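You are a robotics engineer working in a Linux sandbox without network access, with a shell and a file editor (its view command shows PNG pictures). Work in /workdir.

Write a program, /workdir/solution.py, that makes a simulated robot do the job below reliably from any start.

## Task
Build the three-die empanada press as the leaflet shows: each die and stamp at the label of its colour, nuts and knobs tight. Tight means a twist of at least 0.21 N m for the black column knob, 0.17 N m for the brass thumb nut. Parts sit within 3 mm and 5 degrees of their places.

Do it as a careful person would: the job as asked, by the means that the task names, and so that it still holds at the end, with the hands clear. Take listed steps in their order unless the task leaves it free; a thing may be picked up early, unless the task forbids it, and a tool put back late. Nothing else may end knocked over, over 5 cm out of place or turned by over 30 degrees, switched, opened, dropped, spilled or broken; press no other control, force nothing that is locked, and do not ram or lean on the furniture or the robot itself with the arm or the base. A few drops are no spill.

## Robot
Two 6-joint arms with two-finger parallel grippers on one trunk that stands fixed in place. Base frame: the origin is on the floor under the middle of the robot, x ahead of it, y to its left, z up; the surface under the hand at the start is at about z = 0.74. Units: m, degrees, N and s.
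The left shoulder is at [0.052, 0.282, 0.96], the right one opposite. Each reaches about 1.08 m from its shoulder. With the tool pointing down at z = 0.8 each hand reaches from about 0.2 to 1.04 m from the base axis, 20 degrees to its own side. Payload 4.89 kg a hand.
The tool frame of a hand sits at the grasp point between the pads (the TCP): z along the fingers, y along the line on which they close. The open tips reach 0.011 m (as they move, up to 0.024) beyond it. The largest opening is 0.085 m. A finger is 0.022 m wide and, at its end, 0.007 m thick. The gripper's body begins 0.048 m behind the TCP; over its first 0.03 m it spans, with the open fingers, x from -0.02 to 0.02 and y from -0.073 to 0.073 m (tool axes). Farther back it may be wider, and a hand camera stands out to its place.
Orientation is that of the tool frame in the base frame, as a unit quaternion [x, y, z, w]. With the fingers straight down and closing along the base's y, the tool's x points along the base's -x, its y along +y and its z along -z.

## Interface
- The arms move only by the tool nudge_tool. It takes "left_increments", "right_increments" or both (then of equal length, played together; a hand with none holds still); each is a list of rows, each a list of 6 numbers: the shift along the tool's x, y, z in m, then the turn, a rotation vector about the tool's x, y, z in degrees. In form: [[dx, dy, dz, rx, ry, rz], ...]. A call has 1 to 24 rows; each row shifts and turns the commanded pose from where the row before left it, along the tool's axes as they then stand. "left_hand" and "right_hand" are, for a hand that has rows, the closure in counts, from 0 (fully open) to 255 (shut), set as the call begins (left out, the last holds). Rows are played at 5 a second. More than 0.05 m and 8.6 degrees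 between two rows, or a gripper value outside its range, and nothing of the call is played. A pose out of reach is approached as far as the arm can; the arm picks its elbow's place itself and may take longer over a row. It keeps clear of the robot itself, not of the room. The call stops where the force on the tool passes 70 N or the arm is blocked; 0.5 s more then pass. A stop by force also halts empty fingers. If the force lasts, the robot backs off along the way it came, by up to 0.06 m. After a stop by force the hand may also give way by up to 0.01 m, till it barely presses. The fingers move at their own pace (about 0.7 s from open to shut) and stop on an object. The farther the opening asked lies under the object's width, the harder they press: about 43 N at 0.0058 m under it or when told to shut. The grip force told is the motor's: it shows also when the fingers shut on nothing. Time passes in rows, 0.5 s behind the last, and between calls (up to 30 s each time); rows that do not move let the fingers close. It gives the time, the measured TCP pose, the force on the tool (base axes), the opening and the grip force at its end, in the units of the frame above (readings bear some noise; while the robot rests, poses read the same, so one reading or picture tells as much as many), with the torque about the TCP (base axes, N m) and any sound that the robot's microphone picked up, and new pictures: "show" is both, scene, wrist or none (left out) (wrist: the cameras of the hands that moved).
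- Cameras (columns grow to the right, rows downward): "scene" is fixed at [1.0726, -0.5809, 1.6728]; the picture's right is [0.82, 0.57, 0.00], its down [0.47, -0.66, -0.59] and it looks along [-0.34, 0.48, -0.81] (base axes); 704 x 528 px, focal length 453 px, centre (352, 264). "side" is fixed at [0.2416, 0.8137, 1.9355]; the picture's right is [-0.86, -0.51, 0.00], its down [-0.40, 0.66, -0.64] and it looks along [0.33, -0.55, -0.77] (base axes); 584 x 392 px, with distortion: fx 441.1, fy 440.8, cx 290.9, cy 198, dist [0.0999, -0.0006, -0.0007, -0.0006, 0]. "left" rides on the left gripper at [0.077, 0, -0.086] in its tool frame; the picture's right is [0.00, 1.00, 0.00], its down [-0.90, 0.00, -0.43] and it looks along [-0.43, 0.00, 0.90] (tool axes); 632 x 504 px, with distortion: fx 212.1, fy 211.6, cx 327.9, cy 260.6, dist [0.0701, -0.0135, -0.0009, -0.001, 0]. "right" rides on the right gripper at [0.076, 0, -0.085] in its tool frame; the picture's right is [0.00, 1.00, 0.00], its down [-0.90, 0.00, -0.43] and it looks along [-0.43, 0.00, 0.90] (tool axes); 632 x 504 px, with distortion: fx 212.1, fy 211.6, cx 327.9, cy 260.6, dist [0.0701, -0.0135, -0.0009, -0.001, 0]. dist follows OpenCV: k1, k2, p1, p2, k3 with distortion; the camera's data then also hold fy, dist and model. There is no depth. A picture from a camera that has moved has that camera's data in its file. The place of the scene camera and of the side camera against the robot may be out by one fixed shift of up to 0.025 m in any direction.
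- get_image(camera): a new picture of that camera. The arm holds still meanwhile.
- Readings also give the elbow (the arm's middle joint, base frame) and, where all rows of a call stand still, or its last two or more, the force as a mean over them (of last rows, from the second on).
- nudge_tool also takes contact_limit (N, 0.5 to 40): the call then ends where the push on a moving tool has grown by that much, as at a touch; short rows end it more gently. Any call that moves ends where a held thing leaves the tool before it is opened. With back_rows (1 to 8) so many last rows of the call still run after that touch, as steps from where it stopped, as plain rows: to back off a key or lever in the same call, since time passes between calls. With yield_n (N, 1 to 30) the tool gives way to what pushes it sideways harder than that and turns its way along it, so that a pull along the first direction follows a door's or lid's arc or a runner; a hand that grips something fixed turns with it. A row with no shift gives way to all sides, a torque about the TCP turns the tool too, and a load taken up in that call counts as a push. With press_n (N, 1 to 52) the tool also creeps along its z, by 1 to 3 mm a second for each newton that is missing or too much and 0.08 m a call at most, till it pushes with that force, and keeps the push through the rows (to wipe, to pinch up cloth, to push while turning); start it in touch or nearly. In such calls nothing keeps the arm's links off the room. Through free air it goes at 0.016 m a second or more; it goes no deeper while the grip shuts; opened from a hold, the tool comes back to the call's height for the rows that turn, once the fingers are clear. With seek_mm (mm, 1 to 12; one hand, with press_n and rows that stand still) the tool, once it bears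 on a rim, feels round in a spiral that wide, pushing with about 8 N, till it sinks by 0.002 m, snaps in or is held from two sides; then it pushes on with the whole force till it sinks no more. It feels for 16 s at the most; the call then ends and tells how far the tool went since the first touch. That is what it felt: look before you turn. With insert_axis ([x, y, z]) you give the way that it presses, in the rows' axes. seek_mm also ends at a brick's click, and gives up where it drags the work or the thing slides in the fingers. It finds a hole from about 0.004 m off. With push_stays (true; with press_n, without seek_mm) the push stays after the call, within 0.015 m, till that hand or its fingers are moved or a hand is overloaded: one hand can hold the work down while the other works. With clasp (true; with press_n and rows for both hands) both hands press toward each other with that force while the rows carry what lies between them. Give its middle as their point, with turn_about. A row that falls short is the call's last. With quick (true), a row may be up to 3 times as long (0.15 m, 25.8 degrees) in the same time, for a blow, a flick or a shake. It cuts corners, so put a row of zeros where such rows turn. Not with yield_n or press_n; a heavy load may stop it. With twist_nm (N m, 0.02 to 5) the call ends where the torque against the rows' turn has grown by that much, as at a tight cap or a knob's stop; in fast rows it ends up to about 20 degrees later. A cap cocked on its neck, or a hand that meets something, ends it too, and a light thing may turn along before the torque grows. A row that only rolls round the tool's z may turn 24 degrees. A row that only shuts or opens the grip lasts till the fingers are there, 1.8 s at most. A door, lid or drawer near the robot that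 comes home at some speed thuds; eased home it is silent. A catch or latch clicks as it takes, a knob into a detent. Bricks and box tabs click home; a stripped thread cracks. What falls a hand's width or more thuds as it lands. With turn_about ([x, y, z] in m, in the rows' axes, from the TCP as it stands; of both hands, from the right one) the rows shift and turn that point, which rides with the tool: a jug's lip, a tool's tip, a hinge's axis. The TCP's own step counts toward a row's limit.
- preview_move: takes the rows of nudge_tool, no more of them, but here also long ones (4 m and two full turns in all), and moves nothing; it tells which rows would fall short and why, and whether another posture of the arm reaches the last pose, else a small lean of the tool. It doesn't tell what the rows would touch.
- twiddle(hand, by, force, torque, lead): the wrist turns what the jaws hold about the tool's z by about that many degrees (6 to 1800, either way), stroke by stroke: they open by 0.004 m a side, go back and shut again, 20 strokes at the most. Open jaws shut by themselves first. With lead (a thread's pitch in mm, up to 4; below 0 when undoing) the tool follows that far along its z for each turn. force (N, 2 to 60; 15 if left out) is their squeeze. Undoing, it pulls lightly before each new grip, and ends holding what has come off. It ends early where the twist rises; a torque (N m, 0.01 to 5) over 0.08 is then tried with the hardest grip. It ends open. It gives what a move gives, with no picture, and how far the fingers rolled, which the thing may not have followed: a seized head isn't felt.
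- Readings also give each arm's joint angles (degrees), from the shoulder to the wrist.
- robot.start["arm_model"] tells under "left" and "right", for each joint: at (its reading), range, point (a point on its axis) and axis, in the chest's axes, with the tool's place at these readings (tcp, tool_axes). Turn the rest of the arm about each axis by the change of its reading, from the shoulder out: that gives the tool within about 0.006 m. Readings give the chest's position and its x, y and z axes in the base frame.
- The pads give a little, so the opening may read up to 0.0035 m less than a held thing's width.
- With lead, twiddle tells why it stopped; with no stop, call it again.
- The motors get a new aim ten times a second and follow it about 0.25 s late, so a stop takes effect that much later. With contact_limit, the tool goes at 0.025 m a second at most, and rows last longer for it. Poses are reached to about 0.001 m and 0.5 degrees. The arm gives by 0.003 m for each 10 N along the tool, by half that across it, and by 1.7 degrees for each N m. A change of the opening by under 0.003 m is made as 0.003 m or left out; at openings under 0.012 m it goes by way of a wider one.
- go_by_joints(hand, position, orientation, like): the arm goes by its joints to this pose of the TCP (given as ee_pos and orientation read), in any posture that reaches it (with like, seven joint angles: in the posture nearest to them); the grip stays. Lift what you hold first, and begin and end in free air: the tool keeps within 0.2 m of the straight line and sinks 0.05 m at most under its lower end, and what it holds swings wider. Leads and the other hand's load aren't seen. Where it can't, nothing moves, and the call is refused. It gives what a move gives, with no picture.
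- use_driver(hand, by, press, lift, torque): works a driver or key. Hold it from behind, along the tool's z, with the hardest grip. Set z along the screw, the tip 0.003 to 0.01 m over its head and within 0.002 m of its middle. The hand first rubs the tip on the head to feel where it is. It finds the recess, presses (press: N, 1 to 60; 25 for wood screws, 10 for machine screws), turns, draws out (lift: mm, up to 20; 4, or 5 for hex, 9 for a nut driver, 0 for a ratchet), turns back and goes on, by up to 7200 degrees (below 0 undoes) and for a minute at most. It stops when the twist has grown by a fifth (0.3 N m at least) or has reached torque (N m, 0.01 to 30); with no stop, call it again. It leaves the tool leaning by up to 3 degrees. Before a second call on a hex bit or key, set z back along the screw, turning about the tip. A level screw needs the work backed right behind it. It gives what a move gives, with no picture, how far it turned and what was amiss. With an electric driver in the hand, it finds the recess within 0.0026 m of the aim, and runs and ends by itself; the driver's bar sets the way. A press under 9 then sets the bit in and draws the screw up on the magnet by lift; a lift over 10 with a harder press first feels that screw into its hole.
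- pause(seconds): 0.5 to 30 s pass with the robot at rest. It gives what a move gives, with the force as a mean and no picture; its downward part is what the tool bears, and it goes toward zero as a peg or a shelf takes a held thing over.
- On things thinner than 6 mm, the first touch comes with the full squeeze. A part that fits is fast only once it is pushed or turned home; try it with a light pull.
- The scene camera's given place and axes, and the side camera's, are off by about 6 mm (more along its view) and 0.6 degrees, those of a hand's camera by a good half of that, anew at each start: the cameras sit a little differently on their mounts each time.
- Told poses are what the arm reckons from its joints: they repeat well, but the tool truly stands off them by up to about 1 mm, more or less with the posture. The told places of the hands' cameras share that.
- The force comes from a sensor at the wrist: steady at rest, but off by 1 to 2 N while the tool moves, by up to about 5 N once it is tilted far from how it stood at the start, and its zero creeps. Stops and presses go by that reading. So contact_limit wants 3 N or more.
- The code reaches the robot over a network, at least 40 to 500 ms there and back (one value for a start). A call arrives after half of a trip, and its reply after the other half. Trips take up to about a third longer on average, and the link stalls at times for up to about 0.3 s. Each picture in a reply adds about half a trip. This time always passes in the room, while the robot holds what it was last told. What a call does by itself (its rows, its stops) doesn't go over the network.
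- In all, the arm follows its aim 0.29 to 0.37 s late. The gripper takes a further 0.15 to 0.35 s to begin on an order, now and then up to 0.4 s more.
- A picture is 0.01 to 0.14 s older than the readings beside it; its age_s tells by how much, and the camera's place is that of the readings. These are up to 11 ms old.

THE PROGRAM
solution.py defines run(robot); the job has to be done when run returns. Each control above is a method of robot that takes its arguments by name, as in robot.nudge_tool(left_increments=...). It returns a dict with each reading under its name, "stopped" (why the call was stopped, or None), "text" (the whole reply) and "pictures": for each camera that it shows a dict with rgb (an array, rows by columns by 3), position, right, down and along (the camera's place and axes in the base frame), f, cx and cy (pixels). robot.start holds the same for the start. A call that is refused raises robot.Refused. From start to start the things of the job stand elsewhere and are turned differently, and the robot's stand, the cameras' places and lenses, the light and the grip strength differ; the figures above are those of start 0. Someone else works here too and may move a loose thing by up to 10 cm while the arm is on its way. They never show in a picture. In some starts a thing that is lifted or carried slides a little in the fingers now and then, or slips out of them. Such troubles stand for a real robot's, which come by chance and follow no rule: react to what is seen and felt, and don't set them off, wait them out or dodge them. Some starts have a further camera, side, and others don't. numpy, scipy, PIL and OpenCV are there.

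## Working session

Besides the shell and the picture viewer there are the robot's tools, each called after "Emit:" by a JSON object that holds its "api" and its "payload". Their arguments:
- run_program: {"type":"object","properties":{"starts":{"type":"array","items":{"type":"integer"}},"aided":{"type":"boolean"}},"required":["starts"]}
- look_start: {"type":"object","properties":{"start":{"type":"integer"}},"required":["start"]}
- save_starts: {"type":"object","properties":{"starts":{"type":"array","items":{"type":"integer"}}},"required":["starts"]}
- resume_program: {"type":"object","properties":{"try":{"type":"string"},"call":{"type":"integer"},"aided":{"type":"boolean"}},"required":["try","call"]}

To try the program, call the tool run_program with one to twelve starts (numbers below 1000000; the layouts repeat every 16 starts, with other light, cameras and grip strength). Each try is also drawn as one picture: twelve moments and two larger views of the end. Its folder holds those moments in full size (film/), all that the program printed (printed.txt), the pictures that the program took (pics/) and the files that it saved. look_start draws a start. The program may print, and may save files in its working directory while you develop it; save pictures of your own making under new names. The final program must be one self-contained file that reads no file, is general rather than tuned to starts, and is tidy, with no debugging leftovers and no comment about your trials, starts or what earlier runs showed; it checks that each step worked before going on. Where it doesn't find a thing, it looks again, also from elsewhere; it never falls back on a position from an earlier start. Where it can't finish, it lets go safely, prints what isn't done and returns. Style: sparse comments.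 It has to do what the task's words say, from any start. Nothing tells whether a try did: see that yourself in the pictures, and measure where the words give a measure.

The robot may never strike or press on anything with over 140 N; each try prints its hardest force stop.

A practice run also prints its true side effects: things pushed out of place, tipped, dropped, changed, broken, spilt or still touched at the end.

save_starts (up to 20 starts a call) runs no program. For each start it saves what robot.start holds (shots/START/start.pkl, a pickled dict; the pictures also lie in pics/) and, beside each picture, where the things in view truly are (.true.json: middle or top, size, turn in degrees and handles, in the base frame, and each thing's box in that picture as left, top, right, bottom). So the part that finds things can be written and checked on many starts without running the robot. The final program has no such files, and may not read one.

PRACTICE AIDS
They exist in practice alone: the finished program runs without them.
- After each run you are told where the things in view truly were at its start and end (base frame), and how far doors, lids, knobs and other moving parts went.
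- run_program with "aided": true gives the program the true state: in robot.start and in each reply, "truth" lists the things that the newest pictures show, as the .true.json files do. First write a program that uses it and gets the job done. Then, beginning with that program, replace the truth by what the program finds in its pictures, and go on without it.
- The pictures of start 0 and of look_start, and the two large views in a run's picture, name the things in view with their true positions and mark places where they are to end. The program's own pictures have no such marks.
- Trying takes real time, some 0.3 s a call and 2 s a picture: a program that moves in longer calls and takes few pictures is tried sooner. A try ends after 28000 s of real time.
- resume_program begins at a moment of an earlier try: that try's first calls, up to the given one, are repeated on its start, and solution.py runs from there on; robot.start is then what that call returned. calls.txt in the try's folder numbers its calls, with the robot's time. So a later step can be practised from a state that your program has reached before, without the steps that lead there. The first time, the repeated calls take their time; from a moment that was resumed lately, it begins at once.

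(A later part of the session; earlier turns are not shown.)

Emit:
{"api": "run_program", "payload": {"starts": [60,61,62,63,64,65,66,67,68,69,70,71]}}

```text
start 60: the program ran to its end; ended at 1682 s after 541 calls; force stops 0; side effects: none; picture: runs/028_start60/film.png
truly, at the start (base frame, m): red empanada die middle [0.639, 0.205, 0.75], turned -92.0 degrees; ejector pad middle [0.835, -0.007, 0.746], turned -88.0 degrees; red flavour stamp middle [0.661, -0.261, 0.757], turned 121.0 degrees; yellow empanada die middle [0.758, 0.144, 0.75], turned -76.0 degrees; ejector pad middle [0.615, 0.365, 0.746], turned -88.0 degrees; yellow flavour stamp middle [0.767, -0.364, 0.757], turned 140.0 degrees; green empanada die middle [0.89, 0.308, 0.75], turned 77.0 degrees; ejector pad middle [0.728, 0.427, 0.746], turned -127.0 degrees; green flavour stamp middle [0.646, -0.364, 0.757], turned -175.0 degrees; crimping platen middle [0.666, -0.053, 0.763], turned -93.0 degrees; blue clamp bar middle [0.757, -0.097, 0.745], turned 105.0 degrees; return spring middle [0.875, 0.219, 0.767], turned 78.0 degrees; stop collar middle [0.638, -0.518, 0.744], turned 94.0 degrees; return spring middle [0.824, 0.119, 0.767], turned 28.0 degrees; stop collar middle [0.83, -0.446, 0.744], turned -73.0 degrees; black column knob middle [0.699, -0.42, 0.751], turned -90.0 degrees
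truly, at the end (base frame, m): red empanada die middle [0.929, 0.01, 0.768], turned -90.0 degrees; ejector pad middle [0.933, -0.15, 0.773], turned -90.0 degrees; red flavour stamp middle [0.93, 0.009, 0.818], turned 90.0 degrees; yellow empanada die middle [0.93, -0.07, 0.768], turned -90.0 degrees; ejector pad middle [0.934, -0.071, 0.773], turned -90.0 degrees; yellow flavour stamp middle [0.93, -0.071, 0.818], turned -180.0 degrees; green empanada die middle [0.93, -0.15, 0.768], turned -90.0 degrees; ejector pad middle [0.933, 0.01, 0.773], turned -90.0 degrees; green flavour stamp middle [0.93, -0.151, 0.818], turned -180.0 degrees; crimping platen middle [0.931, -0.07, 0.831], turned -90.0 degrees; blue clamp bar middle [0.931, -0.07, 0.84], turned 90.0 degrees; return spring middle [0.93, 0.075, 0.785], turned 78.0 degrees; stop collar middle [0.93, -0.215, 0.827], turned 113.0 degrees; return spring middle [0.93, -0.215, 0.785], turned 18.0 degrees; stop collar middle [0.93, 0.075, 0.828], turned -43.0 degrees; black column knob middle [0.93, 0.075, 0.844], turned -95.0 degrees
the press is built

start 61: the program ran to its end; ended at 1904 s after 619 calls; force stops 0; side effects: none; picture: runs/028_start61/film.png
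truly, at the start (base frame, m): red empanada die middle [0.716, 0.121, 0.75], turned 150.0 degrees; ejector pad middle [1.014, 0.201, 0.746], turned 98.0 degrees; red flavour stamp middle [0.681, -0.309, 0.757], turned -100.0 degrees; yellow empanada die middle [0.83, 0.127, 0.75], turned 76.0 degrees; ejector pad middle [0.672, 0.394, 0.746], turned 17.0 degrees; yellow flavour stamp middle [0.759, -0.382, 0.757], turned -86.0 degrees; green empanada die middle [0.862, 0.322, 0.75], turned -68.0 degrees; ejector pad middle [0.637, 0.213, 0.746], turned -102.0 degrees; green flavour stamp middle [0.749, -0.469, 0.757], turned -34.0 degrees; crimping platen middle [0.652, -0.105, 0.763], turned -88.0 degrees; blue clamp bar middle [0.759, -0.108, 0.745], turned 84.0 degrees; return spring middle [0.836, 0.025, 0.767], turned 24.0 degrees; stop collar middle [0.777, -0.293, 0.744], turned 82.0 degrees; return spring middle [0.827, 0.433, 0.767], turned 91.0 degrees; stop collar middle [0.644, -0.502, 0.744], turned -176.0 degrees; black column knob middle [0.661, -0.42, 0.751], turned -66.0 degrees
truly, at the end (base frame, m): red empanada die middle [0.93, 0.009, 0.768], turned -90.0 degrees; red flavour stamp middle [0.93, 0.01, 0.818], turned -90.0 degrees; yellow empanada die middle [0.93, -0.071, 0.768], turned -91.0 degrees; ejector pad middle [0.934, 0.01, 0.773], turned -90.0 degrees; yellow flavour stamp middle [0.93, -0.07, 0.818], turned -90.0 degrees; green empanada die middle [0.93, -0.15, 0.768], turned -90.0 degrees; ejector pad middle [0.932, -0.071, 0.773], turned -90.0 degrees; green flavour stamp middle [0.93, -0.15, 0.818], turned 0.0 degrees; crimping platen middle [0.93, -0.07, 0.831], turned -90.0 degrees; blue clamp bar middle [0.93, -0.07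, 0.84], turned 90.0 degrees; return spring middle [0.929, -0.214, 0.785], turned 10.0 degrees; stop collar middle [0.93, 0.074, 0.828], turned 97.0 degrees; return spring middle [0.93, 0.075, 0.785], turned 75.0 degrees; stop collar middle [0.93, -0.215, 0.827], turned -155.0 degrees; black column knob middle [0.93, 0.075, 0.844], turned -56.0 degrees; brass thumb nut middle [0.93, -0.03, 0.854], turned 96.0 degrees
die 2: the yellow die slipped out of the right hand
nut 1: the nut slipped out of the right hand
the press is built

start 62: the program ran to its end; ended at 2015 s after 688 calls; force stops 0; side effects: none; picture: runs/028_start62/film.png
truly, at the start (base frame, m): red empanada die middle [0.737, 0.329, 0.75], turned -68.0 degrees; ejector pad middle [0.862, 0.32, 0.746], turned -123.0 degrees; red flavour stamp middle [0.842, -0.209, 0.757], turned -147.0 degrees; yellow empanada die middle [0.961, 0.392, 0.75], turned -109.0 degrees; ejector pad middle [0.916, 0.132, 0.746], turned -147.0 degrees; yellow flavour stamp middle [0.731, -0.18, 0.757], turned -12.0 degrees; green empanada die middle [0.795, 0.442, 0.75], turned 34.0 degrees; ejector pad middle [0.938, 0.51, 0.746], turned -32.0 degrees; green flavour stamp middle [0.734, -0.234, 0.757], turned 120.0 degrees; crimping platen middle [0.732, 0.092, 0.763], turned -93.0 degrees; blue clamp bar middle [0.891, -0.013, 0.745], turned -90.0 degrees; return spring middle [0.84, 0.522, 0.767], turned -79.0 degrees; stop collar middle [0.955, -0.251, 0.744], turned 169.0 degrees; return spring middle [0.717, 0.484, 0.767], turned -90.0 degrees; stop collar middle [0.945, -0.188, 0.744], turned -13.0 degrees; black column knob middle [0.908, -0.302, 0.751], turned -102.0 degrees
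truly, at the end (base frame, m): red empanada die middle [1.03, 0.16, 0.768], turned -90.0 degrees; ejector pad middle [1.034, 0.08, 0.773], turned -90.0 degrees; red flavour stamp middle [1.03, 0.16, 0.818], turned -92.0 degrees; yellow empanada die middle [1.031, 0.08, 0.768], turned -90.0 degrees; ejector pad middle [1.033, 0.0, 0.773], turned -90.0 degrees; yellow flavour stamp middle [1.03, 0.081, 0.818], turned 0.0 degrees; green empanada die middle [1.03, 0.0, 0.768], turned -90.0 degrees; ejector pad middle [1.033, 0.16, 0.773], turned -90.0 degrees; green flavour stamp middle [1.03, 0.0, 0.818], turned 176.0 degrees; crimping platen middle [1.03, 0.08, 0.831], turned -90.0 degrees; blue clamp bar middle [1.03, 0.08, 0.84], turned -90.0 degrees; return spring middle [1.03, 0.225, 0.785], turned -93.0 degrees; stop collar middle [1.03, -0.065, 0.827], turned 154.0 degrees; return spring middle [1.03, -0.065, 0.785], turned -120.0 degrees; stop collar middle [1.03, 0.225, 0.828], turned -3.0 degrees; black column knob middle [1.03, -0.065, 0.842], turned 173.0 degrees
die 3: the green die slipped out of the left hand
die 2: the yellow die slipped out of the left hand
the press is built

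start 63: the program ran to its end; ended at 1966 s after 651 calls; force stops 0; side effects: none; picture: runs/028_start63/film.png
truly, at the start (base frame, m): red empanada die middle [0.714, 0.347, 0.75], turned -167.0 degrees; ejector pad middle [0.948, 0.32, 0.746], turned -132.0 degrees; red flavour stamp middle [0.706, -0.238, 0.757], turned -135.0 degrees; yellow empanada die middle [0.727, 0.182, 0.75], turned -84.0 degrees; ejector pad middle [0.777, 0.056, 0.746], turned 68.0 degrees; yellow flavour stamp middle [0.66, -0.36, 0.757], turned 46.0 degrees; green empanada die middle [0.815, 0.139, 0.75], turned -90.0 degrees; ejector pad middle [0.972, 0.192, 0.746], turned 130.0 degrees; green flavour stamp middle [0.725, -0.404, 0.757], turned -50.0 degrees; crimping platen middle [0.632, -0.091, 0.763], turned -91.0 degrees; blue clamp bar middle [0.797, -0.13, 0.745], turned 92.0 degrees; return spring middle [0.799, 0.372, 0.767], turned 60.0 degrees; stop collar middle [0.698, -0.09, 0.744], turned -160.0 degrees; return spring middle [0.75, 0.258, 0.767], turned -38.0 degrees; stop collar middle [0.796, -0.272, 0.744], turned -33.0 degrees; black column knob middle [0.892, -0.351, 0.751], turned 75.0 degrees
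truly, at the end (base frame, m): red empanada die middle [0.93, 0.01, 0.768], turned -89.0 degrees; ejector pad middle [0.933, 0.011, 0.773], turned -89.0 degrees; red flavour stamp middle [0.93, 0.01, 0.818], turned -90.0 degrees; yellow empanada die middle [0.929, -0.07, 0.768], turned -90.0 degrees; ejector pad middle [0.934, -0.15, 0.773], turned -90.0 degrees; yellow flavour stamp middle [0.93, -0.07, 0.818], turned 90.0 degrees; green empanada die middle [0.93, -0.15, 0.768], turned -90.0 degrees; ejector pad middle [0.933, -0.07, 0.773], turned -89.0 degrees; green flavour stamp middle [0.931, -0.15, 0.818], turned -1.0 degrees; crimping platen middle [0.931, -0.07, 0.831], turned -90.0 degrees; blue clamp bar middle [0.93, -0.069, 0.84], turned 90.0 degrees; return spring middle [0.931, 0.075, 0.785], turned 44.0 degrees; stop collar middle [0.93, 0.075, 0.828], turned -143.0 degrees; return spring middle [0.93, -0.214, 0.785], turned -68.0 degrees; stop collar middle [0.93, -0.215, 0.827], turned -46.0 degrees; black column knob middle [0.93, 0.075, 0.844], turned 88.0 degrees
pad 3: the pad slipped out of the right hand
stamp 2: the yellow stamp did not go in
the press is built

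start 64: the program ran to its end; ended at 1637 s after 559 calls; force stops 0; side effects: none; picture: runs/028_start64/film.png
truly, at the start (base frame, m): red empanada die middle [0.641, 0.282, 0.75], turned 66.0 degrees; ejector pad middle [0.69, 0.385, 0.746], turned -113.0 degrees; red flavour stamp middle [0.678, -0.203, 0.757], turned -96.0 degrees; yellow empanada die middle [0.819, 0.201, 0.75], turned -90.0 degrees; ejector pad middle [0.664, 0.489, 0.746], turned -178.0 degrees; yellow flavour stamp middle [0.661, -0.132, 0.757], turned -109.0 degrees; green empanada die middle [0.866, 0.427, 0.75], turned -62.0 degrees; ejector pad middle [0.829, 0.059, 0.746], turned -105.0 degrees; green flavour stamp middle [0.684, -0.329, 0.757], turned -7.0 degrees; crimping platen middle [0.733, 0.043, 0.763], turned -92.0 degrees; blue clamp bar middle [0.908, 0.304, 0.745], turned -9.0 degrees; return spring middle [0.791, 0.45, 0.767], turned 59.0 degrees; stop collar middle [0.879, -0.502, 0.744], turned 31.0 degrees; return spring middle [0.648, 0.539, 0.767], turned -130.0 degrees; stop collar middle [0.65, -0.412, 0.744], turned -113.0 degrees; black column knob middle [0.873, -0.345, 0.751], turned 14.0 degrees
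truly, at the end (base frame, m): red empanada die middle [0.93, 0.11, 0.768], turned -90.0 degrees; ejector pad middle [0.934, 0.03, 0.773], turned -90.0 degrees; red flavour stamp middle [0.93, 0.109, 0.818], turned -93.0 degrees; yellow empanada die middle [0.931, 0.03, 0.768], turned -90.0 degrees; ejector pad middle [0.932, 0.11, 0.773], turned -89.0 degrees; yellow flavour stamp middle [0.93, 0.029, 0.818], turned -90.0 degrees; green empanada die middle [0.93, -0.05, 0.768], turned -90.0 degrees; ejector pad middle [0.933, -0.05, 0.773], turned -90.0 degrees; green flavour stamp middle [0.929, -0.05, 0.818], turned 0.0 degrees; crimping platen middle [0.93, 0.029, 0.831], turned -90.0 degrees; blue clamp bar middle [0.93, 0.029, 0.84], turned -90.0 degrees; return spring middle [0.929, -0.116, 0.785], turned 63.0 degrees; stop collar middle [0.93, -0.115, 0.827], turned 46.0 degrees; return spring middle [0.93, 0.175, 0.785], turned -162.0 degrees; stop collar middle [0.93, 0.175, 0.828], turned -68.0 degrees; black column knob middle [0.93, -0.115, 0.842], turned -68.0 degrees
the press is built

start 65: the program ran to its end; ended at 2328 s after 783 calls; force stops 0; side effects: none; picture: runs/028_start65/film.png
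truly, at the start (base frame, m): red empanada die middle [0.754, 0.375, 0.75], turned -84.0 degrees; ejector pad middle [0.885, 0.11, 0.746], turned 86.0 degrees; red flavour stamp middle [0.775, -0.259, 0.757], turned 58.0 degrees; yellow empanada die middle [0.778, 0.278, 0.75], turned -94.0 degrees; ejector pad middle [0.937, 0.472, 0.746], turned 96.0 degrees; yellow flavour stamp middle [0.744, -0.201, 0.757], turned 44.0 degrees; green empanada die middle [0.96, 0.351, 0.75], turned 16.0 degrees; ejector pad middle [0.7, 0.273, 0.746], turned -115.0 degrees; green flavour stamp middle [0.717, -0.264, 0.757], turned 162.0 degrees; crimping platen middle [0.74, 0.051, 0.763], turned -83.0 degrees; blue clamp bar middle [0.891, -0.053, 0.745], turned -74.0 degrees; return spring middle [0.933, 0.229, 0.767], turned -96.0 degrees; stop collar middle [0.834, -0.343, 0.744], turned -126.0 degrees; return spring middle [0.938, 0.286, 0.767], turned -61.0 degrees; stop collar middle [0.971, -0.219, 0.744], turned 61.0 degrees; black column knob middle [0.816, -0.402, 0.751], turned -35.0 degrees
truly, at the end (base frame, m): red empanada die middle [0.98, 0.11, 0.768], turned -90.0 degrees; ejector pad middle [0.983, -0.051, 0.773], turned -91.0 degrees; red flavour stamp middle [0.98, 0.109, 0.818], turned -90.0 degrees; yellow empanada die middle [0.98, 0.03, 0.768], turned -90.0 degrees; ejector pad middle [0.983, 0.11, 0.773], turned -90.0 degrees; green empanada die middle [0.98, -0.051, 0.768], turned -90.0 degrees; ejector pad middle [0.984, 0.03, 0.773], turned -90.0 degrees; green flavour stamp middle [0.98, -0.05, 0.818], turned 180.0 degrees; crimping platen middle [0.981, 0.03, 0.831], turned -90.0 degrees; blue clamp bar middle [0.98, 0.03, 0.84], turned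 90.0 degrees; return spring middle [0.98, -0.115, 0.785], turned -114.0 degrees; stop collar middle [0.98, -0.115, 0.827], turned -120.0 degrees; return spring middle [0.981, 0.175, 0.785], turned -59.0 degrees; stop collar middle [0.98, 0.175, 0.828], turned 25.0 degrees; black column knob middle [0.98, 0.175, 0.844], turned -139.0 degrees; brass thumb nut middle [0.981, 0.07, 0.854], turned 6.0 degrees
die 1: the red die slipped out of the left hand
die 1: the red die slipped out of the right hand
stamp 1: the red stamp slipped out of the left hand
the press is built

start 66: the program ran to its end; ended at 1991 s after 850 calls; force stops 0; side effects: none; picture: runs/028_start66/film.png
truly, at the start (base frame, m): red empanada die middle [0.71, 0.379, 0.75], turned -85.0 degrees; ejector pad middle [0.998, 0.494, 0.746], turned 146.0 degrees; red flavour stamp middle [0.7, -0.101, 0.757], turned 65.0 degrees; yellow empanada die middle [0.797, 0.254, 0.75], turned -55.0 degrees; ejector pad middle [0.677, 0.605, 0.746], turned -78.0 degrees; yellow flavour stamp middle [0.707, -0.047, 0.757], turned 177.0 degrees; green empanada die middle [0.852, 0.362, 0.75], turned -39.0 degrees; ejector pad middle [0.695, 0.483, 0.746], turned -58.0 degrees; green flavour stamp middle [0.792, -0.235, 0.757], turned -144.0 degrees; crimping platen middle [0.686, 0.159, 0.763], turned -90.0 degrees; blue clamp bar middle [0.872, -0.019, 0.745], turned -104.0 degrees; return spring middle [0.646, 0.542, 0.767], turned -13.0 degrees; stop collar middle [0.758, 0.017, 0.744], turned 25.0 degrees; return spring middle [0.903, 0.258, 0.767], turned -19.0 degrees; stop collar middle [0.899, -0.241, 0.744], turned -106.0 degrees; black column knob middle [0.872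, -0.338, 0.751], turned 153.0 degrees
truly, at the end (base frame, m): red empanada die middle [0.979, 0.21, 0.768], turned -90.0 degrees; ejector pad middle [0.983, 0.13, 0.773], turned -90.0 degrees; red flavour stamp middle [0.98, 0.209, 0.818], turned 89.0 degrees; yellow empanada die middle [0.98, 0.13, 0.768], turned -90.0 degrees; ejector pad middle [0.983, 0.21, 0.773], turned -90.0 degrees; yellow flavour stamp middle [0.98, 0.129, 0.818], turned -180.0 degrees; green empanada die middle [0.979, 0.05, 0.768], turned -90.0 degrees; ejector pad middle [0.983, 0.05, 0.773], turned -91.0 degrees; green flavour stamp middle [0.98, 0.05, 0.818], turned -92.0 degrees; crimping platen middle [0.98, 0.129, 0.831], turned -90.0 degrees; blue clamp bar middle [0.98, 0.129, 0.84], turned -90.0 degrees; return spring middle [0.98, 0.275, 0.785], turned -42.0 degrees; stop collar middle [0.98, 0.275, 0.828], turned 38.0 degrees; return spring middle [0.98, -0.016, 0.785], turned -35.0 degrees; stop collar middle [0.98, -0.015, 0.827], turned -108.0 degrees; black column knob middle [0.98, 0.275, 0.844], turned 60.0 degrees
nut 2: the fingers missed the nut
the press is built

start 67: the program ran to its end; ended at 2011 s after 624 calls; force stops 0; side effects: none; picture: runs/028_start67/film.png
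truly, at the start (base frame, m): red empanada die middle [0.661, 0.243, 0.75], turned -95.0 degrees; ejector pad middle [0.966, 0.368, 0.746], turned -155.0 degrees; red flavour stamp middle [0.706, -0.283, 0.757], turned -180.0 degrees; yellow empanada die middle [0.802, 0.131, 0.75], turned -88.0 degrees; ejector pad middle [0.773, 0.223, 0.746], turned 58.0 degrees; yellow flavour stamp middle [0.631, -0.294, 0.757], turned -100.0 degrees; green empanada die middle [0.986, 0.263, 0.75], turned 33.0 degrees; ejector pad middle [0.653, 0.526, 0.746], turned 103.0 degrees; green flavour stamp middle [0.694, -0.353, 0.757], turned 132.0 degrees; crimping platen middle [0.637, -0.004, 0.763], turned -94.0 degrees; blue clamp bar middle [0.768, -0.145, 0.745], turned -74.0 degrees; return spring middle [0.853, 0.46, 0.767], turned 160.0 degrees; stop collar middle [0.781, -0.396, 0.744], turned -105.0 degrees; return spring middle [0.765, 0.447, 0.767], turned 81.0 degrees; stop collar middle [0.841, -0.16, 0.744], turned 74.0 degrees; black column knob middle [0.836, -0.446, 0.751], turned 135.0 degrees
truly, at the end (base frame, m): red empanada die middle [0.93, 0.06, 0.768], turned -90.0 degrees; ejector pad middle [0.932, -0.021, 0.773], turned -91.0 degrees; red flavour stamp middle [0.93, 0.06, 0.818], turned -180.0 degrees; yellow empanada die middle [0.93, -0.021, 0.768], turned -90.0 degrees; ejector pad middle [0.933, -0.1, 0.773], turned -90.0 degrees; yellow flavour stamp middle [0.93, -0.02, 0.818], turned -90.0 degrees; green empanada die middle [0.93, -0.1, 0.768], turned -90.0 degrees; ejector pad middle [0.934, 0.06, 0.773], turned -90.0 degrees; green flavour stamp middle [0.929, -0.1, 0.818], turned 180.0 degrees; crimping platen middle [0.93, -0.02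, 0.831], turned -90.0 degrees; blue clamp bar middle [0.93, -0.02, 0.84], turned -91.0 degrees; return spring middle [0.93, 0.125, 0.785], turned 147.0 degrees; stop collar middle [0.93, -0.165, 0.827], turned -99.0 degrees; return spring middle [0.93, -0.165, 0.785], turned 81.0 degrees; stop collar middle [0.931, 0.125, 0.828], turned 84.0 degrees; black column knob middle [0.93, -0.165, 0.842], turned 42.0 degrees
die 3: the green die slipped out of the left hand
pad 2: the pad slipped out of the left hand
knob 1: the knob did not go in
the press is built

start 68: the program ran to its end; ended at 4535 s after 1119 calls; force stops 0; side effects: none; picture: runs/028_start68/film.png
truly, at the start (base frame, m): red empanada die middle [0.691, 0.326, 0.75], turned -72.0 degrees; ejector pad middle [0.829, 0.508, 0.746], turned 169.0 degrees; red flavour stamp middle [0.734, -0.192, 0.757], turned 23.0 degrees; yellow empanada die middle [0.78, 0.358, 0.75], turned -73.0 degrees; ejector pad middle [0.726, 0.578, 0.746], turned -130.0 degrees; yellow flavour stamp middle [0.717, -0.136, 0.757], turned -108.0 degrees; green empanada die middle [0.901, 0.303, 0.75], turned 93.0 degrees; ejector pad middle [0.689, 0.502, 0.746], turned 116.0 degrees; green flavour stamp middle [0.701, -0.291, 0.757], turned -89.0 degrees; crimping platen middle [0.735, 0.084, 0.763], turned 100.0 degrees; blue clamp bar middle [0.854, 0.002, 0.745], turned -74.0 degrees; return spring middle [0.955, 0.393, 0.767], turned -126.0 degrees; stop collar middle [0.939, -0.196, 0.744], turned -137.0 degrees; return spring middle [0.76, 0.465, 0.767], turned 158.0 degrees; stop collar middle [0.811, -0.335, 0.744], turned -174.0 degrees; black column knob middle [0.792, -0.244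, 0.751], turned -48.0 degrees
truly, at the end (base frame, m): red empanada die middle [0.7, 0.34, 0.75], turned 120.0 degrees; ejector pad middle [0.829, 0.508, 0.746], turned 169.0 degrees; red flavour stamp middle [0.734, -0.192, 0.757], turned 23.0 degrees; yellow empanada die middle [0.78, 0.358, 0.75], turned -73.0 degrees; ejector pad middle [0.726, 0.578, 0.746], turned -130.0 degrees; yellow flavour stamp middle [0.717, -0.136, 0.757], turned -108.0 degrees; green empanada die middle [0.901, 0.303, 0.75], turned 93.0 degrees; ejector pad middle [0.689, 0.502, 0.746], turned 116.0 degrees; green flavour stamp middle [0.701, -0.291, 0.757], turned -89.0 degrees; crimping platen middle [0.735, 0.084, 0.763], turned 100.0 degrees; blue clamp bar middle [0.854, 0.002, 0.745], turned -74.0 degrees; return spring middle [0.955, 0.393, 0.767], turned -126.0 degrees; stop collar middle [0.939, -0.196, 0.744], turned -137.0 degrees; return spring middle [0.76, 0.465, 0.767], turned 158.0 degrees; stop collar middle [0.811, -0.335, 0.744], turned -174.0 degrees; black column knob middle [0.792, -0.244, 0.751], turned -48.0 degrees
die 1: no free way for the left arm
die 1: the red die could not be taken
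die 1: the red die could not be taken
die 1: the red die could not be taken
die 1: the red die could not be taken
not done: die 1, die 3, die 2, pad 1, pad 2, pad 3, spring 1, spring 2, platen, collar 1, collar 2, knob 1, knob 2, look at the platen, stamp 1, stamp 2, stamp 3, bar, nut 1, nut 2

start 69: the program ran to its end; ended at 1776 s after 608 calls; force stops 0; side effects: none; picture: runs/028_start69/film.png
truly, at the start (base frame, m): red empanada die middle [0.663, 0.246, 0.75], turned 73.0 degrees; ejector pad middle [0.788, 0.483, 0.746], turned 29.0 degrees; red flavour stamp middle [0.637, -0.214, 0.757], turned 48.0 degrees; yellow empanada die middle [0.738, 0.274, 0.75], turned 89.0 degrees; ejector pad middle [0.817, 0.279, 0.746], turned 85.0 degrees; yellow flavour stamp middle [0.706, -0.252, 0.757], turned -124.0 degrees; green empanada die middle [0.846, 0.189, 0.75], turned -133.0 degrees; ejector pad middle [0.879, 0.376, 0.746], turned 136.0 degrees; green flavour stamp middle [0.681, -0.306, 0.757], turned 16.0 degrees; crimping platen middle [0.652, -0.02, 0.763], turned -90.0 degrees; blue clamp bar middle [0.804, -0.048, 0.745], turned -108.0 degrees; return spring middle [0.789, 0.344, 0.767], turned 17.0 degrees; stop collar middle [0.87, -0.329, 0.744], turned 52.0 degrees; return spring middle [0.637, 0.481, 0.767], turned -172.0 degrees; stop collar middle [0.811, -0.179, 0.744], turned 2.0 degrees; black column knob middle [0.659, -0.362, 0.751], turned -128.0 degrees
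truly, at the end (base frame, m): red empanada die middle [0.93, 0.06, 0.768], turned -90.0 degrees; ejector pad middle [0.934, 0.061, 0.773], turned -90.0 degrees; red flavour stamp middle [0.93, 0.06, 0.818], turned 94.0 degrees; yellow empanada die middle [0.93, -0.02, 0.768], turned -90.0 degrees; ejector pad middle [0.933, -0.099, 0.773], turned -91.0 degrees; yellow flavour stamp middle [0.93, -0.02, 0.818], turned -92.0 degrees; green empanada die middle [0.93, -0.1, 0.768], turned -90.0 degrees; ejector pad middle [0.933, -0.02, 0.773], turned -90.0 degrees; green flavour stamp middle [0.929, -0.1, 0.818], turned -1.0 degrees; crimping platen middle [0.929, -0.02, 0.831], turned -90.0 degrees; blue clamp bar middle [0.93, -0.019, 0.84], turned -90.0 degrees; return spring middle [0.93, -0.164, 0.785], turned -12.0 degrees; stop collar middle [0.93, -0.165, 0.827], turned 42.0 degrees; return spring middle [0.93, 0.125, 0.785], turned 156.0 degrees; stop collar middle [0.93, 0.125, 0.828], turned 18.0 degrees; black column knob middle [0.93, 0.125, 0.844], turned -122.0 degrees
knob 2: the knob slipped out of the right hand
the press is built

start 70: the program ran to its end; ended at 1761 s after 670 calls; force stops 0; side effects: none; picture: runs/028_start70/film.png
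truly, at the start (base frame, m): red empanada die middle [0.712, 0.431, 0.75], turned -48.0 degrees; ejector pad middle [0.719, 0.546, 0.746], turned 120.0 degrees; red flavour stamp middle [0.653, -0.111, 0.757], turned 39.0 degrees; yellow empanada die middle [0.766, 0.325, 0.75], turned -83.0 degrees; ejector pad middle [0.808, 0.49, 0.746], turned -85.0 degrees; yellow flavour stamp middle [0.768, -0.231, 0.757], turned 52.0 degrees; green empanada die middle [0.893, 0.282, 0.75], turned -84.0 degrees; ejector pad middle [0.797, 0.224, 0.746], turned 155.0 degrees; green flavour stamp middle [0.793, -0.332, 0.757], turned -89.0 degrees; crimping platen middle [0.704, 0.101, 0.763], turned -89.0 degrees; blue clamp bar middle [0.769, -0.032, 0.745], turned -88.0 degrees; return spring middle [0.846, 0.354, 0.767], turned 75.0 degrees; stop collar middle [0.855, 0.058, 0.744], turned 108.0 degrees; return spring middle [0.84, 0.134, 0.767], turned -2.0 degrees; stop collar middle [0.844, -0.145, 0.744], turned 48.0 degrees; black column knob middle [0.68, -0.284, 0.751], turned -108.0 degrees
truly, at the end (base frame, m): red empanada die middle [0.98, 0.109, 0.768], turned -90.0 degrees; ejector pad middle [0.982, 0.11, 0.773], turned -90.0 degrees; red flavour stamp middle [0.98, 0.11, 0.818], turned 89.0 degrees; yellow empanada die middle [0.98, 0.029, 0.768], turned -90.0 degrees; ejector pad middle [0.982, 0.029, 0.773], turned -90.0 degrees; yellow flavour stamp middle [0.979, 0.03, 0.818], turned 90.0 degrees; green empanada die middle [0.98, -0.051, 0.768], turned -90.0 degrees; ejector pad middle [0.982, -0.05, 0.773], turned -89.0 degrees; green flavour stamp middle [0.979, -0.05, 0.818], turned -89.0 degrees; crimping platen middle [0.98, 0.03, 0.831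], turned -90.0 degrees; blue clamp bar middle [0.98, 0.03, 0.84], turned -90.0 degrees; return spring middle [0.98, 0.175, 0.785], turned 60.0 degrees; stop collar middle [0.98, 0.174, 0.828], turned 107.0 degrees; return spring middle [0.98, -0.114, 0.785], turned -17.0 degrees; stop collar middle [0.98, -0.115, 0.827], turned 34.0 degrees; black column knob middle [0.98, 0.175, 0.844], turned -120.0 degrees
pad 1: the fingers missed the pad
the press is built

start 71: the program ran to its end; ended at 1696 s after 677 calls; force stops 0; side effects: none; picture: runs/028_start71/film.png
truly, at the start (base frame, m): red empanada die middle [0.639, 0.24, 0.75], turned -39.0 degrees; ejector pad middle [0.793, 0.327, 0.746], turned -145.0 degrees; red flavour stamp middle [0.684, -0.233, 0.757], turned 86.0 degrees; yellow empanada die middle [0.738, 0.105, 0.75], turned -106.0 degrees; ejector pad middle [0.765, 0.015, 0.746], turned -87.0 degrees; yellow flavour stamp middle [0.733, -0.307, 0.757], turned -57.0 degrees; green empanada die middle [0.769, 0.212, 0.75], turned 25.0 degrees; ejector pad middle [0.828, 0.395, 0.746], turned 12.0 degrees; green flavour stamp middle [0.677, -0.31, 0.757], turned 106.0 degrees; crimping platen middle [0.649, -0.027, 0.763], turned -87.0 degrees; blue clamp bar middle [0.812, -0.152, 0.745], turned 90.0 degrees; return spring middle [0.859, 0.321, 0.767], turned 153.0 degrees; stop collar middle [0.91, -0.376, 0.744], turned -56.0 degrees; return spring middle [0.718, 0.351, 0.767], turned 108.0 degrees; stop collar middle [0.839, -0.004, 0.744], turned 132.0 degrees; black column knob middle [0.811, -0.459, 0.751], turned -127.0 degrees
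truly, at the end (base frame, m): red empanada die middle [0.93, 0.06, 0.768], turned -90.0 degrees; ejector pad middle [0.932, -0.021, 0.773], turned -90.0 degrees; red flavour stamp middle [0.93, 0.059, 0.818], turned 89.0 degrees; yellow empanada die middle [0.93, -0.021, 0.768], turned -90.0 degrees; ejector pad middle [0.933, -0.1, 0.773], turned -90.0 degrees; yellow flavour stamp middle [0.93, -0.02, 0.818], turned 0.0 degrees; green empanada die middle [0.93, -0.1, 0.768], turned -90.0 degrees; ejector pad middle [0.934, 0.06, 0.773], turned -90.0 degrees; green flavour stamp middle [0.929, -0.1, 0.818], turned 91.0 degrees; crimping platen middle [0.93, -0.021, 0.831], turned -90.0 degrees; blue clamp bar middle [0.93, -0.021, 0.84], turned 90.0 degrees; return spring middle [0.93, -0.165, 0.785], turned 124.0 degrees; stop collar middle [0.93, -0.165, 0.827], turned -56.0 degrees; return spring middle [0.93, 0.125, 0.785], turned 93.0 degrees; stop collar middle [0.93, 0.125, 0.828], turned 132.0 degrees; black column knob middle [0.93, -0.165, 0.842], turned 145.0 degrees
the press is built
```

```bash
cd /workdir; ls runs/028_start68; ls runs/028_start68/pics | head -80 | grep png | tr '\n' ' '; sed -n '22,62p' runs/028_start68/calls.txt | tr '\n' ';'
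```

```text
calls.txt
film
film.png
pics
printed.txt
solution.py
000_left.png 000_right.png 000_scene.png 000_side.png 001_left.png 002_left.png 004_right.png 005_right.png 007_left.png 009_left.png 010_left.png 012_left.png 019_left.png 021_left.png 022_right.png 024_right.png 025_right.png 027_right.png 034_right.png 036_right.png 039_left.png 048_left.png 051_left.png 053_left.png 055_left.png 056_left.png 058_left.png 059_left.png 061_left.png 062_left.png 074_left.png 076_left.png 079_left.png 080_left.png 081_left.png 083_left.png 084_left.png 085_left.png 087_left.png 098_left.png 22 70.7 s nudge_tool;23 75.0 s nudge_tool;24 78.3 s nudge_tool;25 111.6 s nudge_tool;26 114.8 s nudge_tool;27 116.5 s nudge_tool;28 118.6 s nudge_tool;29 120.7 s nudge_tool;30 123.0 s nudge_tool;31 125.7 s nudge_tool;32 127.9 s nudge_tool;33 130.9 s nudge_tool;34 136.9 s nudge_tool;35 138.0 s nudge_tool;36 143.9 s nudge_tool;37 145.0 s nudge_tool;38 149.4 s nudge_tool;39 154.1 s nudge_tool;40 158.8 s nudge_tool;41 163.7 s nudge_tool;42 168.9 s nudge_tool;43 180.2 s nudge_tool;44 181.9 s nudge_tool;45 184.3 s nudge_tool;46 186.7 s nudge_tool;47 192.5 s nudge_tool;48 194.0 s nudge_tool;49 196.8 s nudge_tool;50 198.9 s nudge_tool;51 204.8 s nudge_tool;52 206.4 s nudge_tool;53 212.4 s nudge_tool;54 213.5 s nudge_tool;55 219.5 s nudge_tool;56 220.6 s nudge_tool;57 226.6 s nudge_tool;58 231.3 s nudge_tool;59 236.1 s nudge_tool;60 241.0 s nudge_tool;61 246.2 s nudge_tool;62 255.5 s nudge_tool;
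```

View /workdir/runs/028_start68/film.png

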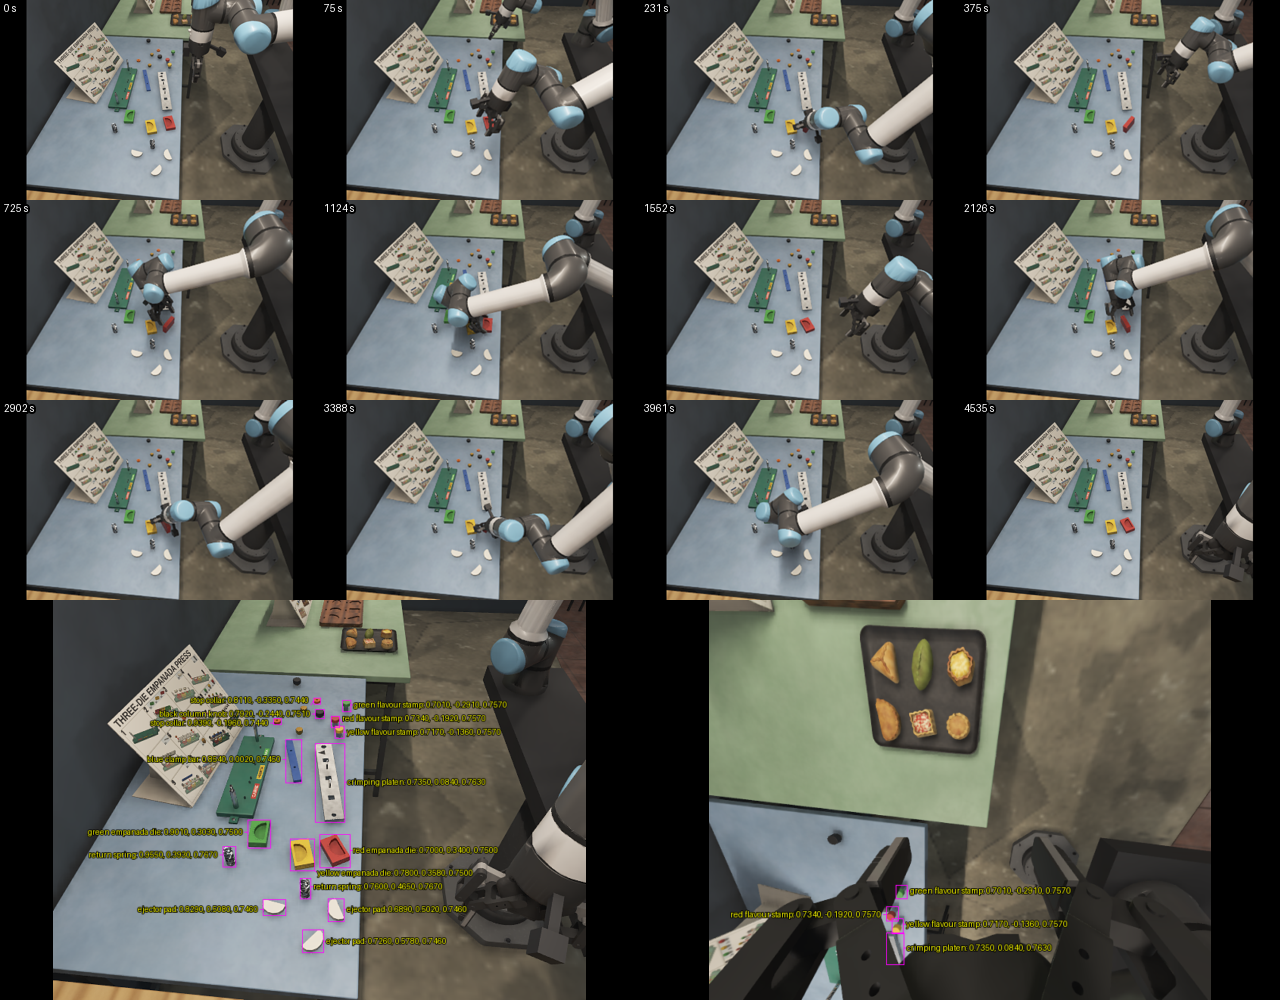

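```bash
cd /workdir && wc -l src/*.py && cat dev/mk.sh && cat dev/hook.py && ls runs | tail -30
```

```text
   163 src/a_geo.py
   192 src/b_models.py
   238 src/c_vision.py
   173 src/c_world.py
   233 src/c_x_strays.py
   141 src/d_arm.py
   356 src/e_plan.py
   477 src/f_job.py
   168 src/f_more.py
   158 src/g_steps.py
  2299 total
#!/bin/bash
# usage: mk.sh '<cfg json>'
cd /workdir; echo "${1:-{\}}" > dev/cfg.json; cat src/[a-z]_*.py dev/hook.py > solution.py; python3 -c "import ast;ast.parse(open('solution.py').read())"; cat dev/cfg.json


# ---- development hooks (not part of the final program)
import pickle, os, time, traceback, glob, json
CFG=json.load(open('/workdir/dev/cfg.json'))
def fmt(w):
    if isinstance(w,np.ndarray): return '['+' '.join('%.4g'%round(float(x),3 if np.abs(w).max()<1.2 and len(w)==2 else 2 if np.abs(w).max()<1 else 1) for x in w.ravel())+']'
    if isinstance(w,(float,np.floating)): return '%.2f'%w
    if isinstance(w,tuple): return '('+','.join(fmt(x) for x in w)+')'
    return str(w)
N=[0];LOG=[None]
def _note(self,*w):
    LOG[0].write('%d %.0f '%(N[0],self.link.reply['time'])+' '.join(fmt(x) for x in w)+'\n');LOG[0].flush()
Handler.note=_note
_call=Link.call
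def call(self,control,**a):
    r=_call(self,control,**a);N[0]+=1
    ex=[l for l in r['text'].split('\n') if not l.startswith(('left_','right_','chest','time','left joints','right joints')) and 'changed by as much as was asked' not in l]
    if ex: LOG[0].write('%d    ! %s\n'%(N[0],' | '.join(ex)[:230]))
    return r
Link.call=call
_view=Arm.view
def view(self):
    v=_view(self);os.makedirs('v',exist_ok=True)
    pic=dict(self.link.reply['pictures'][self.name]);cv2.imwrite('v/%03d.png'%N[0],np.asarray(pic.pop('rgb'))[...,2::-1])
    room=JOB[0].room
    pickle.dump(dict(truth=self.link.reply.get('truth'),pic=pic,tool=v.tool,opening=v.opening,mount=self.mount.copy(),arm=self.name,in_hand=self.in_hand,held=self.held and self.held.kind,parts=[(p.kind,p.T,p.colour,p.fitted) for p in room.others()]),open('v/%03d.pkl'%N[0],'wb'))
    return v
Arm.view=view
JOB=[None]
def dump(job,name):
    r=job.room
    st=dict(n=N[0],step=job.index,flav=r.flavours,table=r.table,base=r.base.T,bench=r.bench,leaflet=r.leaflets[0].T,spots=r.spots,parts=[{k:v for k,v in p.__dict__.items() if k!='shape'} for p in r.parts],
      arms=[dict(mount=a.mount,frames=a.frames,parked=a.parked,aim=a.aim,flipped=a.flipped) for a in job.arms])
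    pickle.dump(st,open('state_%03d.pkl'%N[0],'wb'))
def restore(job,st):
    r=job.room;r.flavours=st['flav'];r.table=st['table'];r.base=Part('base',st['base']);r.base.fitted=True;r.bench=st['bench'];r.leaflets=[Part('leaflet',st['leaflet'],fitted=True)];r.spots=st['spots']
    for d in st['parts']:
        p=Part(d['kind'],d['T']);p.__dict__.update(d);r.parts.append(p)
    for a,d in zip(job.arms,st['arms']): a.__dict__.update(d)
    N[0]=st['n'];job.index=st['step']-CFG.get('back',0)
def _done(self,name):
    self.index+=1;self.note('DONE',name,'cpu %.0f'%time.process_time());dump(self,name)
    if name==CFG.get('until'): raise KeyboardInterrupt
_steps,_attempt=Job.steps,Job.attempt
Job.steps=lambda self:_steps(self)[self.index:]
def attempt(self,name,*a):
    ok=_attempt(self,name,*a)
    if ok: _done(self,name)
    return ok
Job.attempt=attempt
if CFG.get('handover'):
    _finals=Room.finals
    Room.finals=lambda self,part,seat:[] if part.kind=='bar' and seat.support=='platen' else _finals(self,part,seat)
TIME_LIMIT=CFG.get('limit',3000)
if CFG.get('noscrew'): Fitter.screw=lambda self,part,*a:None
def run(robot):
    LOG[0]=open('log.txt','w');job=JOB[0]=Job(robot);job.index=0
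    if robot.start['time']>0:
        best=None
        for f in glob.glob('/workdir/runs/*/state_*.pkl'):
            st=pickle.load(open(f,'rb'))
            d=sum(np.linalg.norm(a['aim'][:3,3]-b.tool[:3,3]) for a,b in zip(st['arms'],job.arms))
            if any(f.startswith('/workdir/runs/%s/state_%03d'%tuple(x)) for x in CFG.get('resume',[])) and (best is None or d<best[0]): best=(d,st,f)
        restore(job,best[1]);job.note('resumed',best[2],best[0])
    try:
        if CFG.get('script'): exec(open('/workdir/dev/'+CFG['script']).read(),dict(globals(),job=job,robot=robot))
        else: job.build()
    except KeyboardInterrupt: pass
    except Exception:
        LOG[0].write(traceback.format_exc()[-900:]);print(traceback.format_exc()[-200:])
    LOG[0].close()
026_start38
026_start39
026_start40
026_start44
026_start46
026_start47
027_start48
027_start49
027_start50
027_start51
027_start52
027_start53
027_start54
027_start55
027_start56
027_start57
027_start58
027_start59
028_start60
028_start61
028_start62
028_start63
028_start64
028_start65
028_start66
028_start67
028_start68
028_start69
028_start70
028_start71
```

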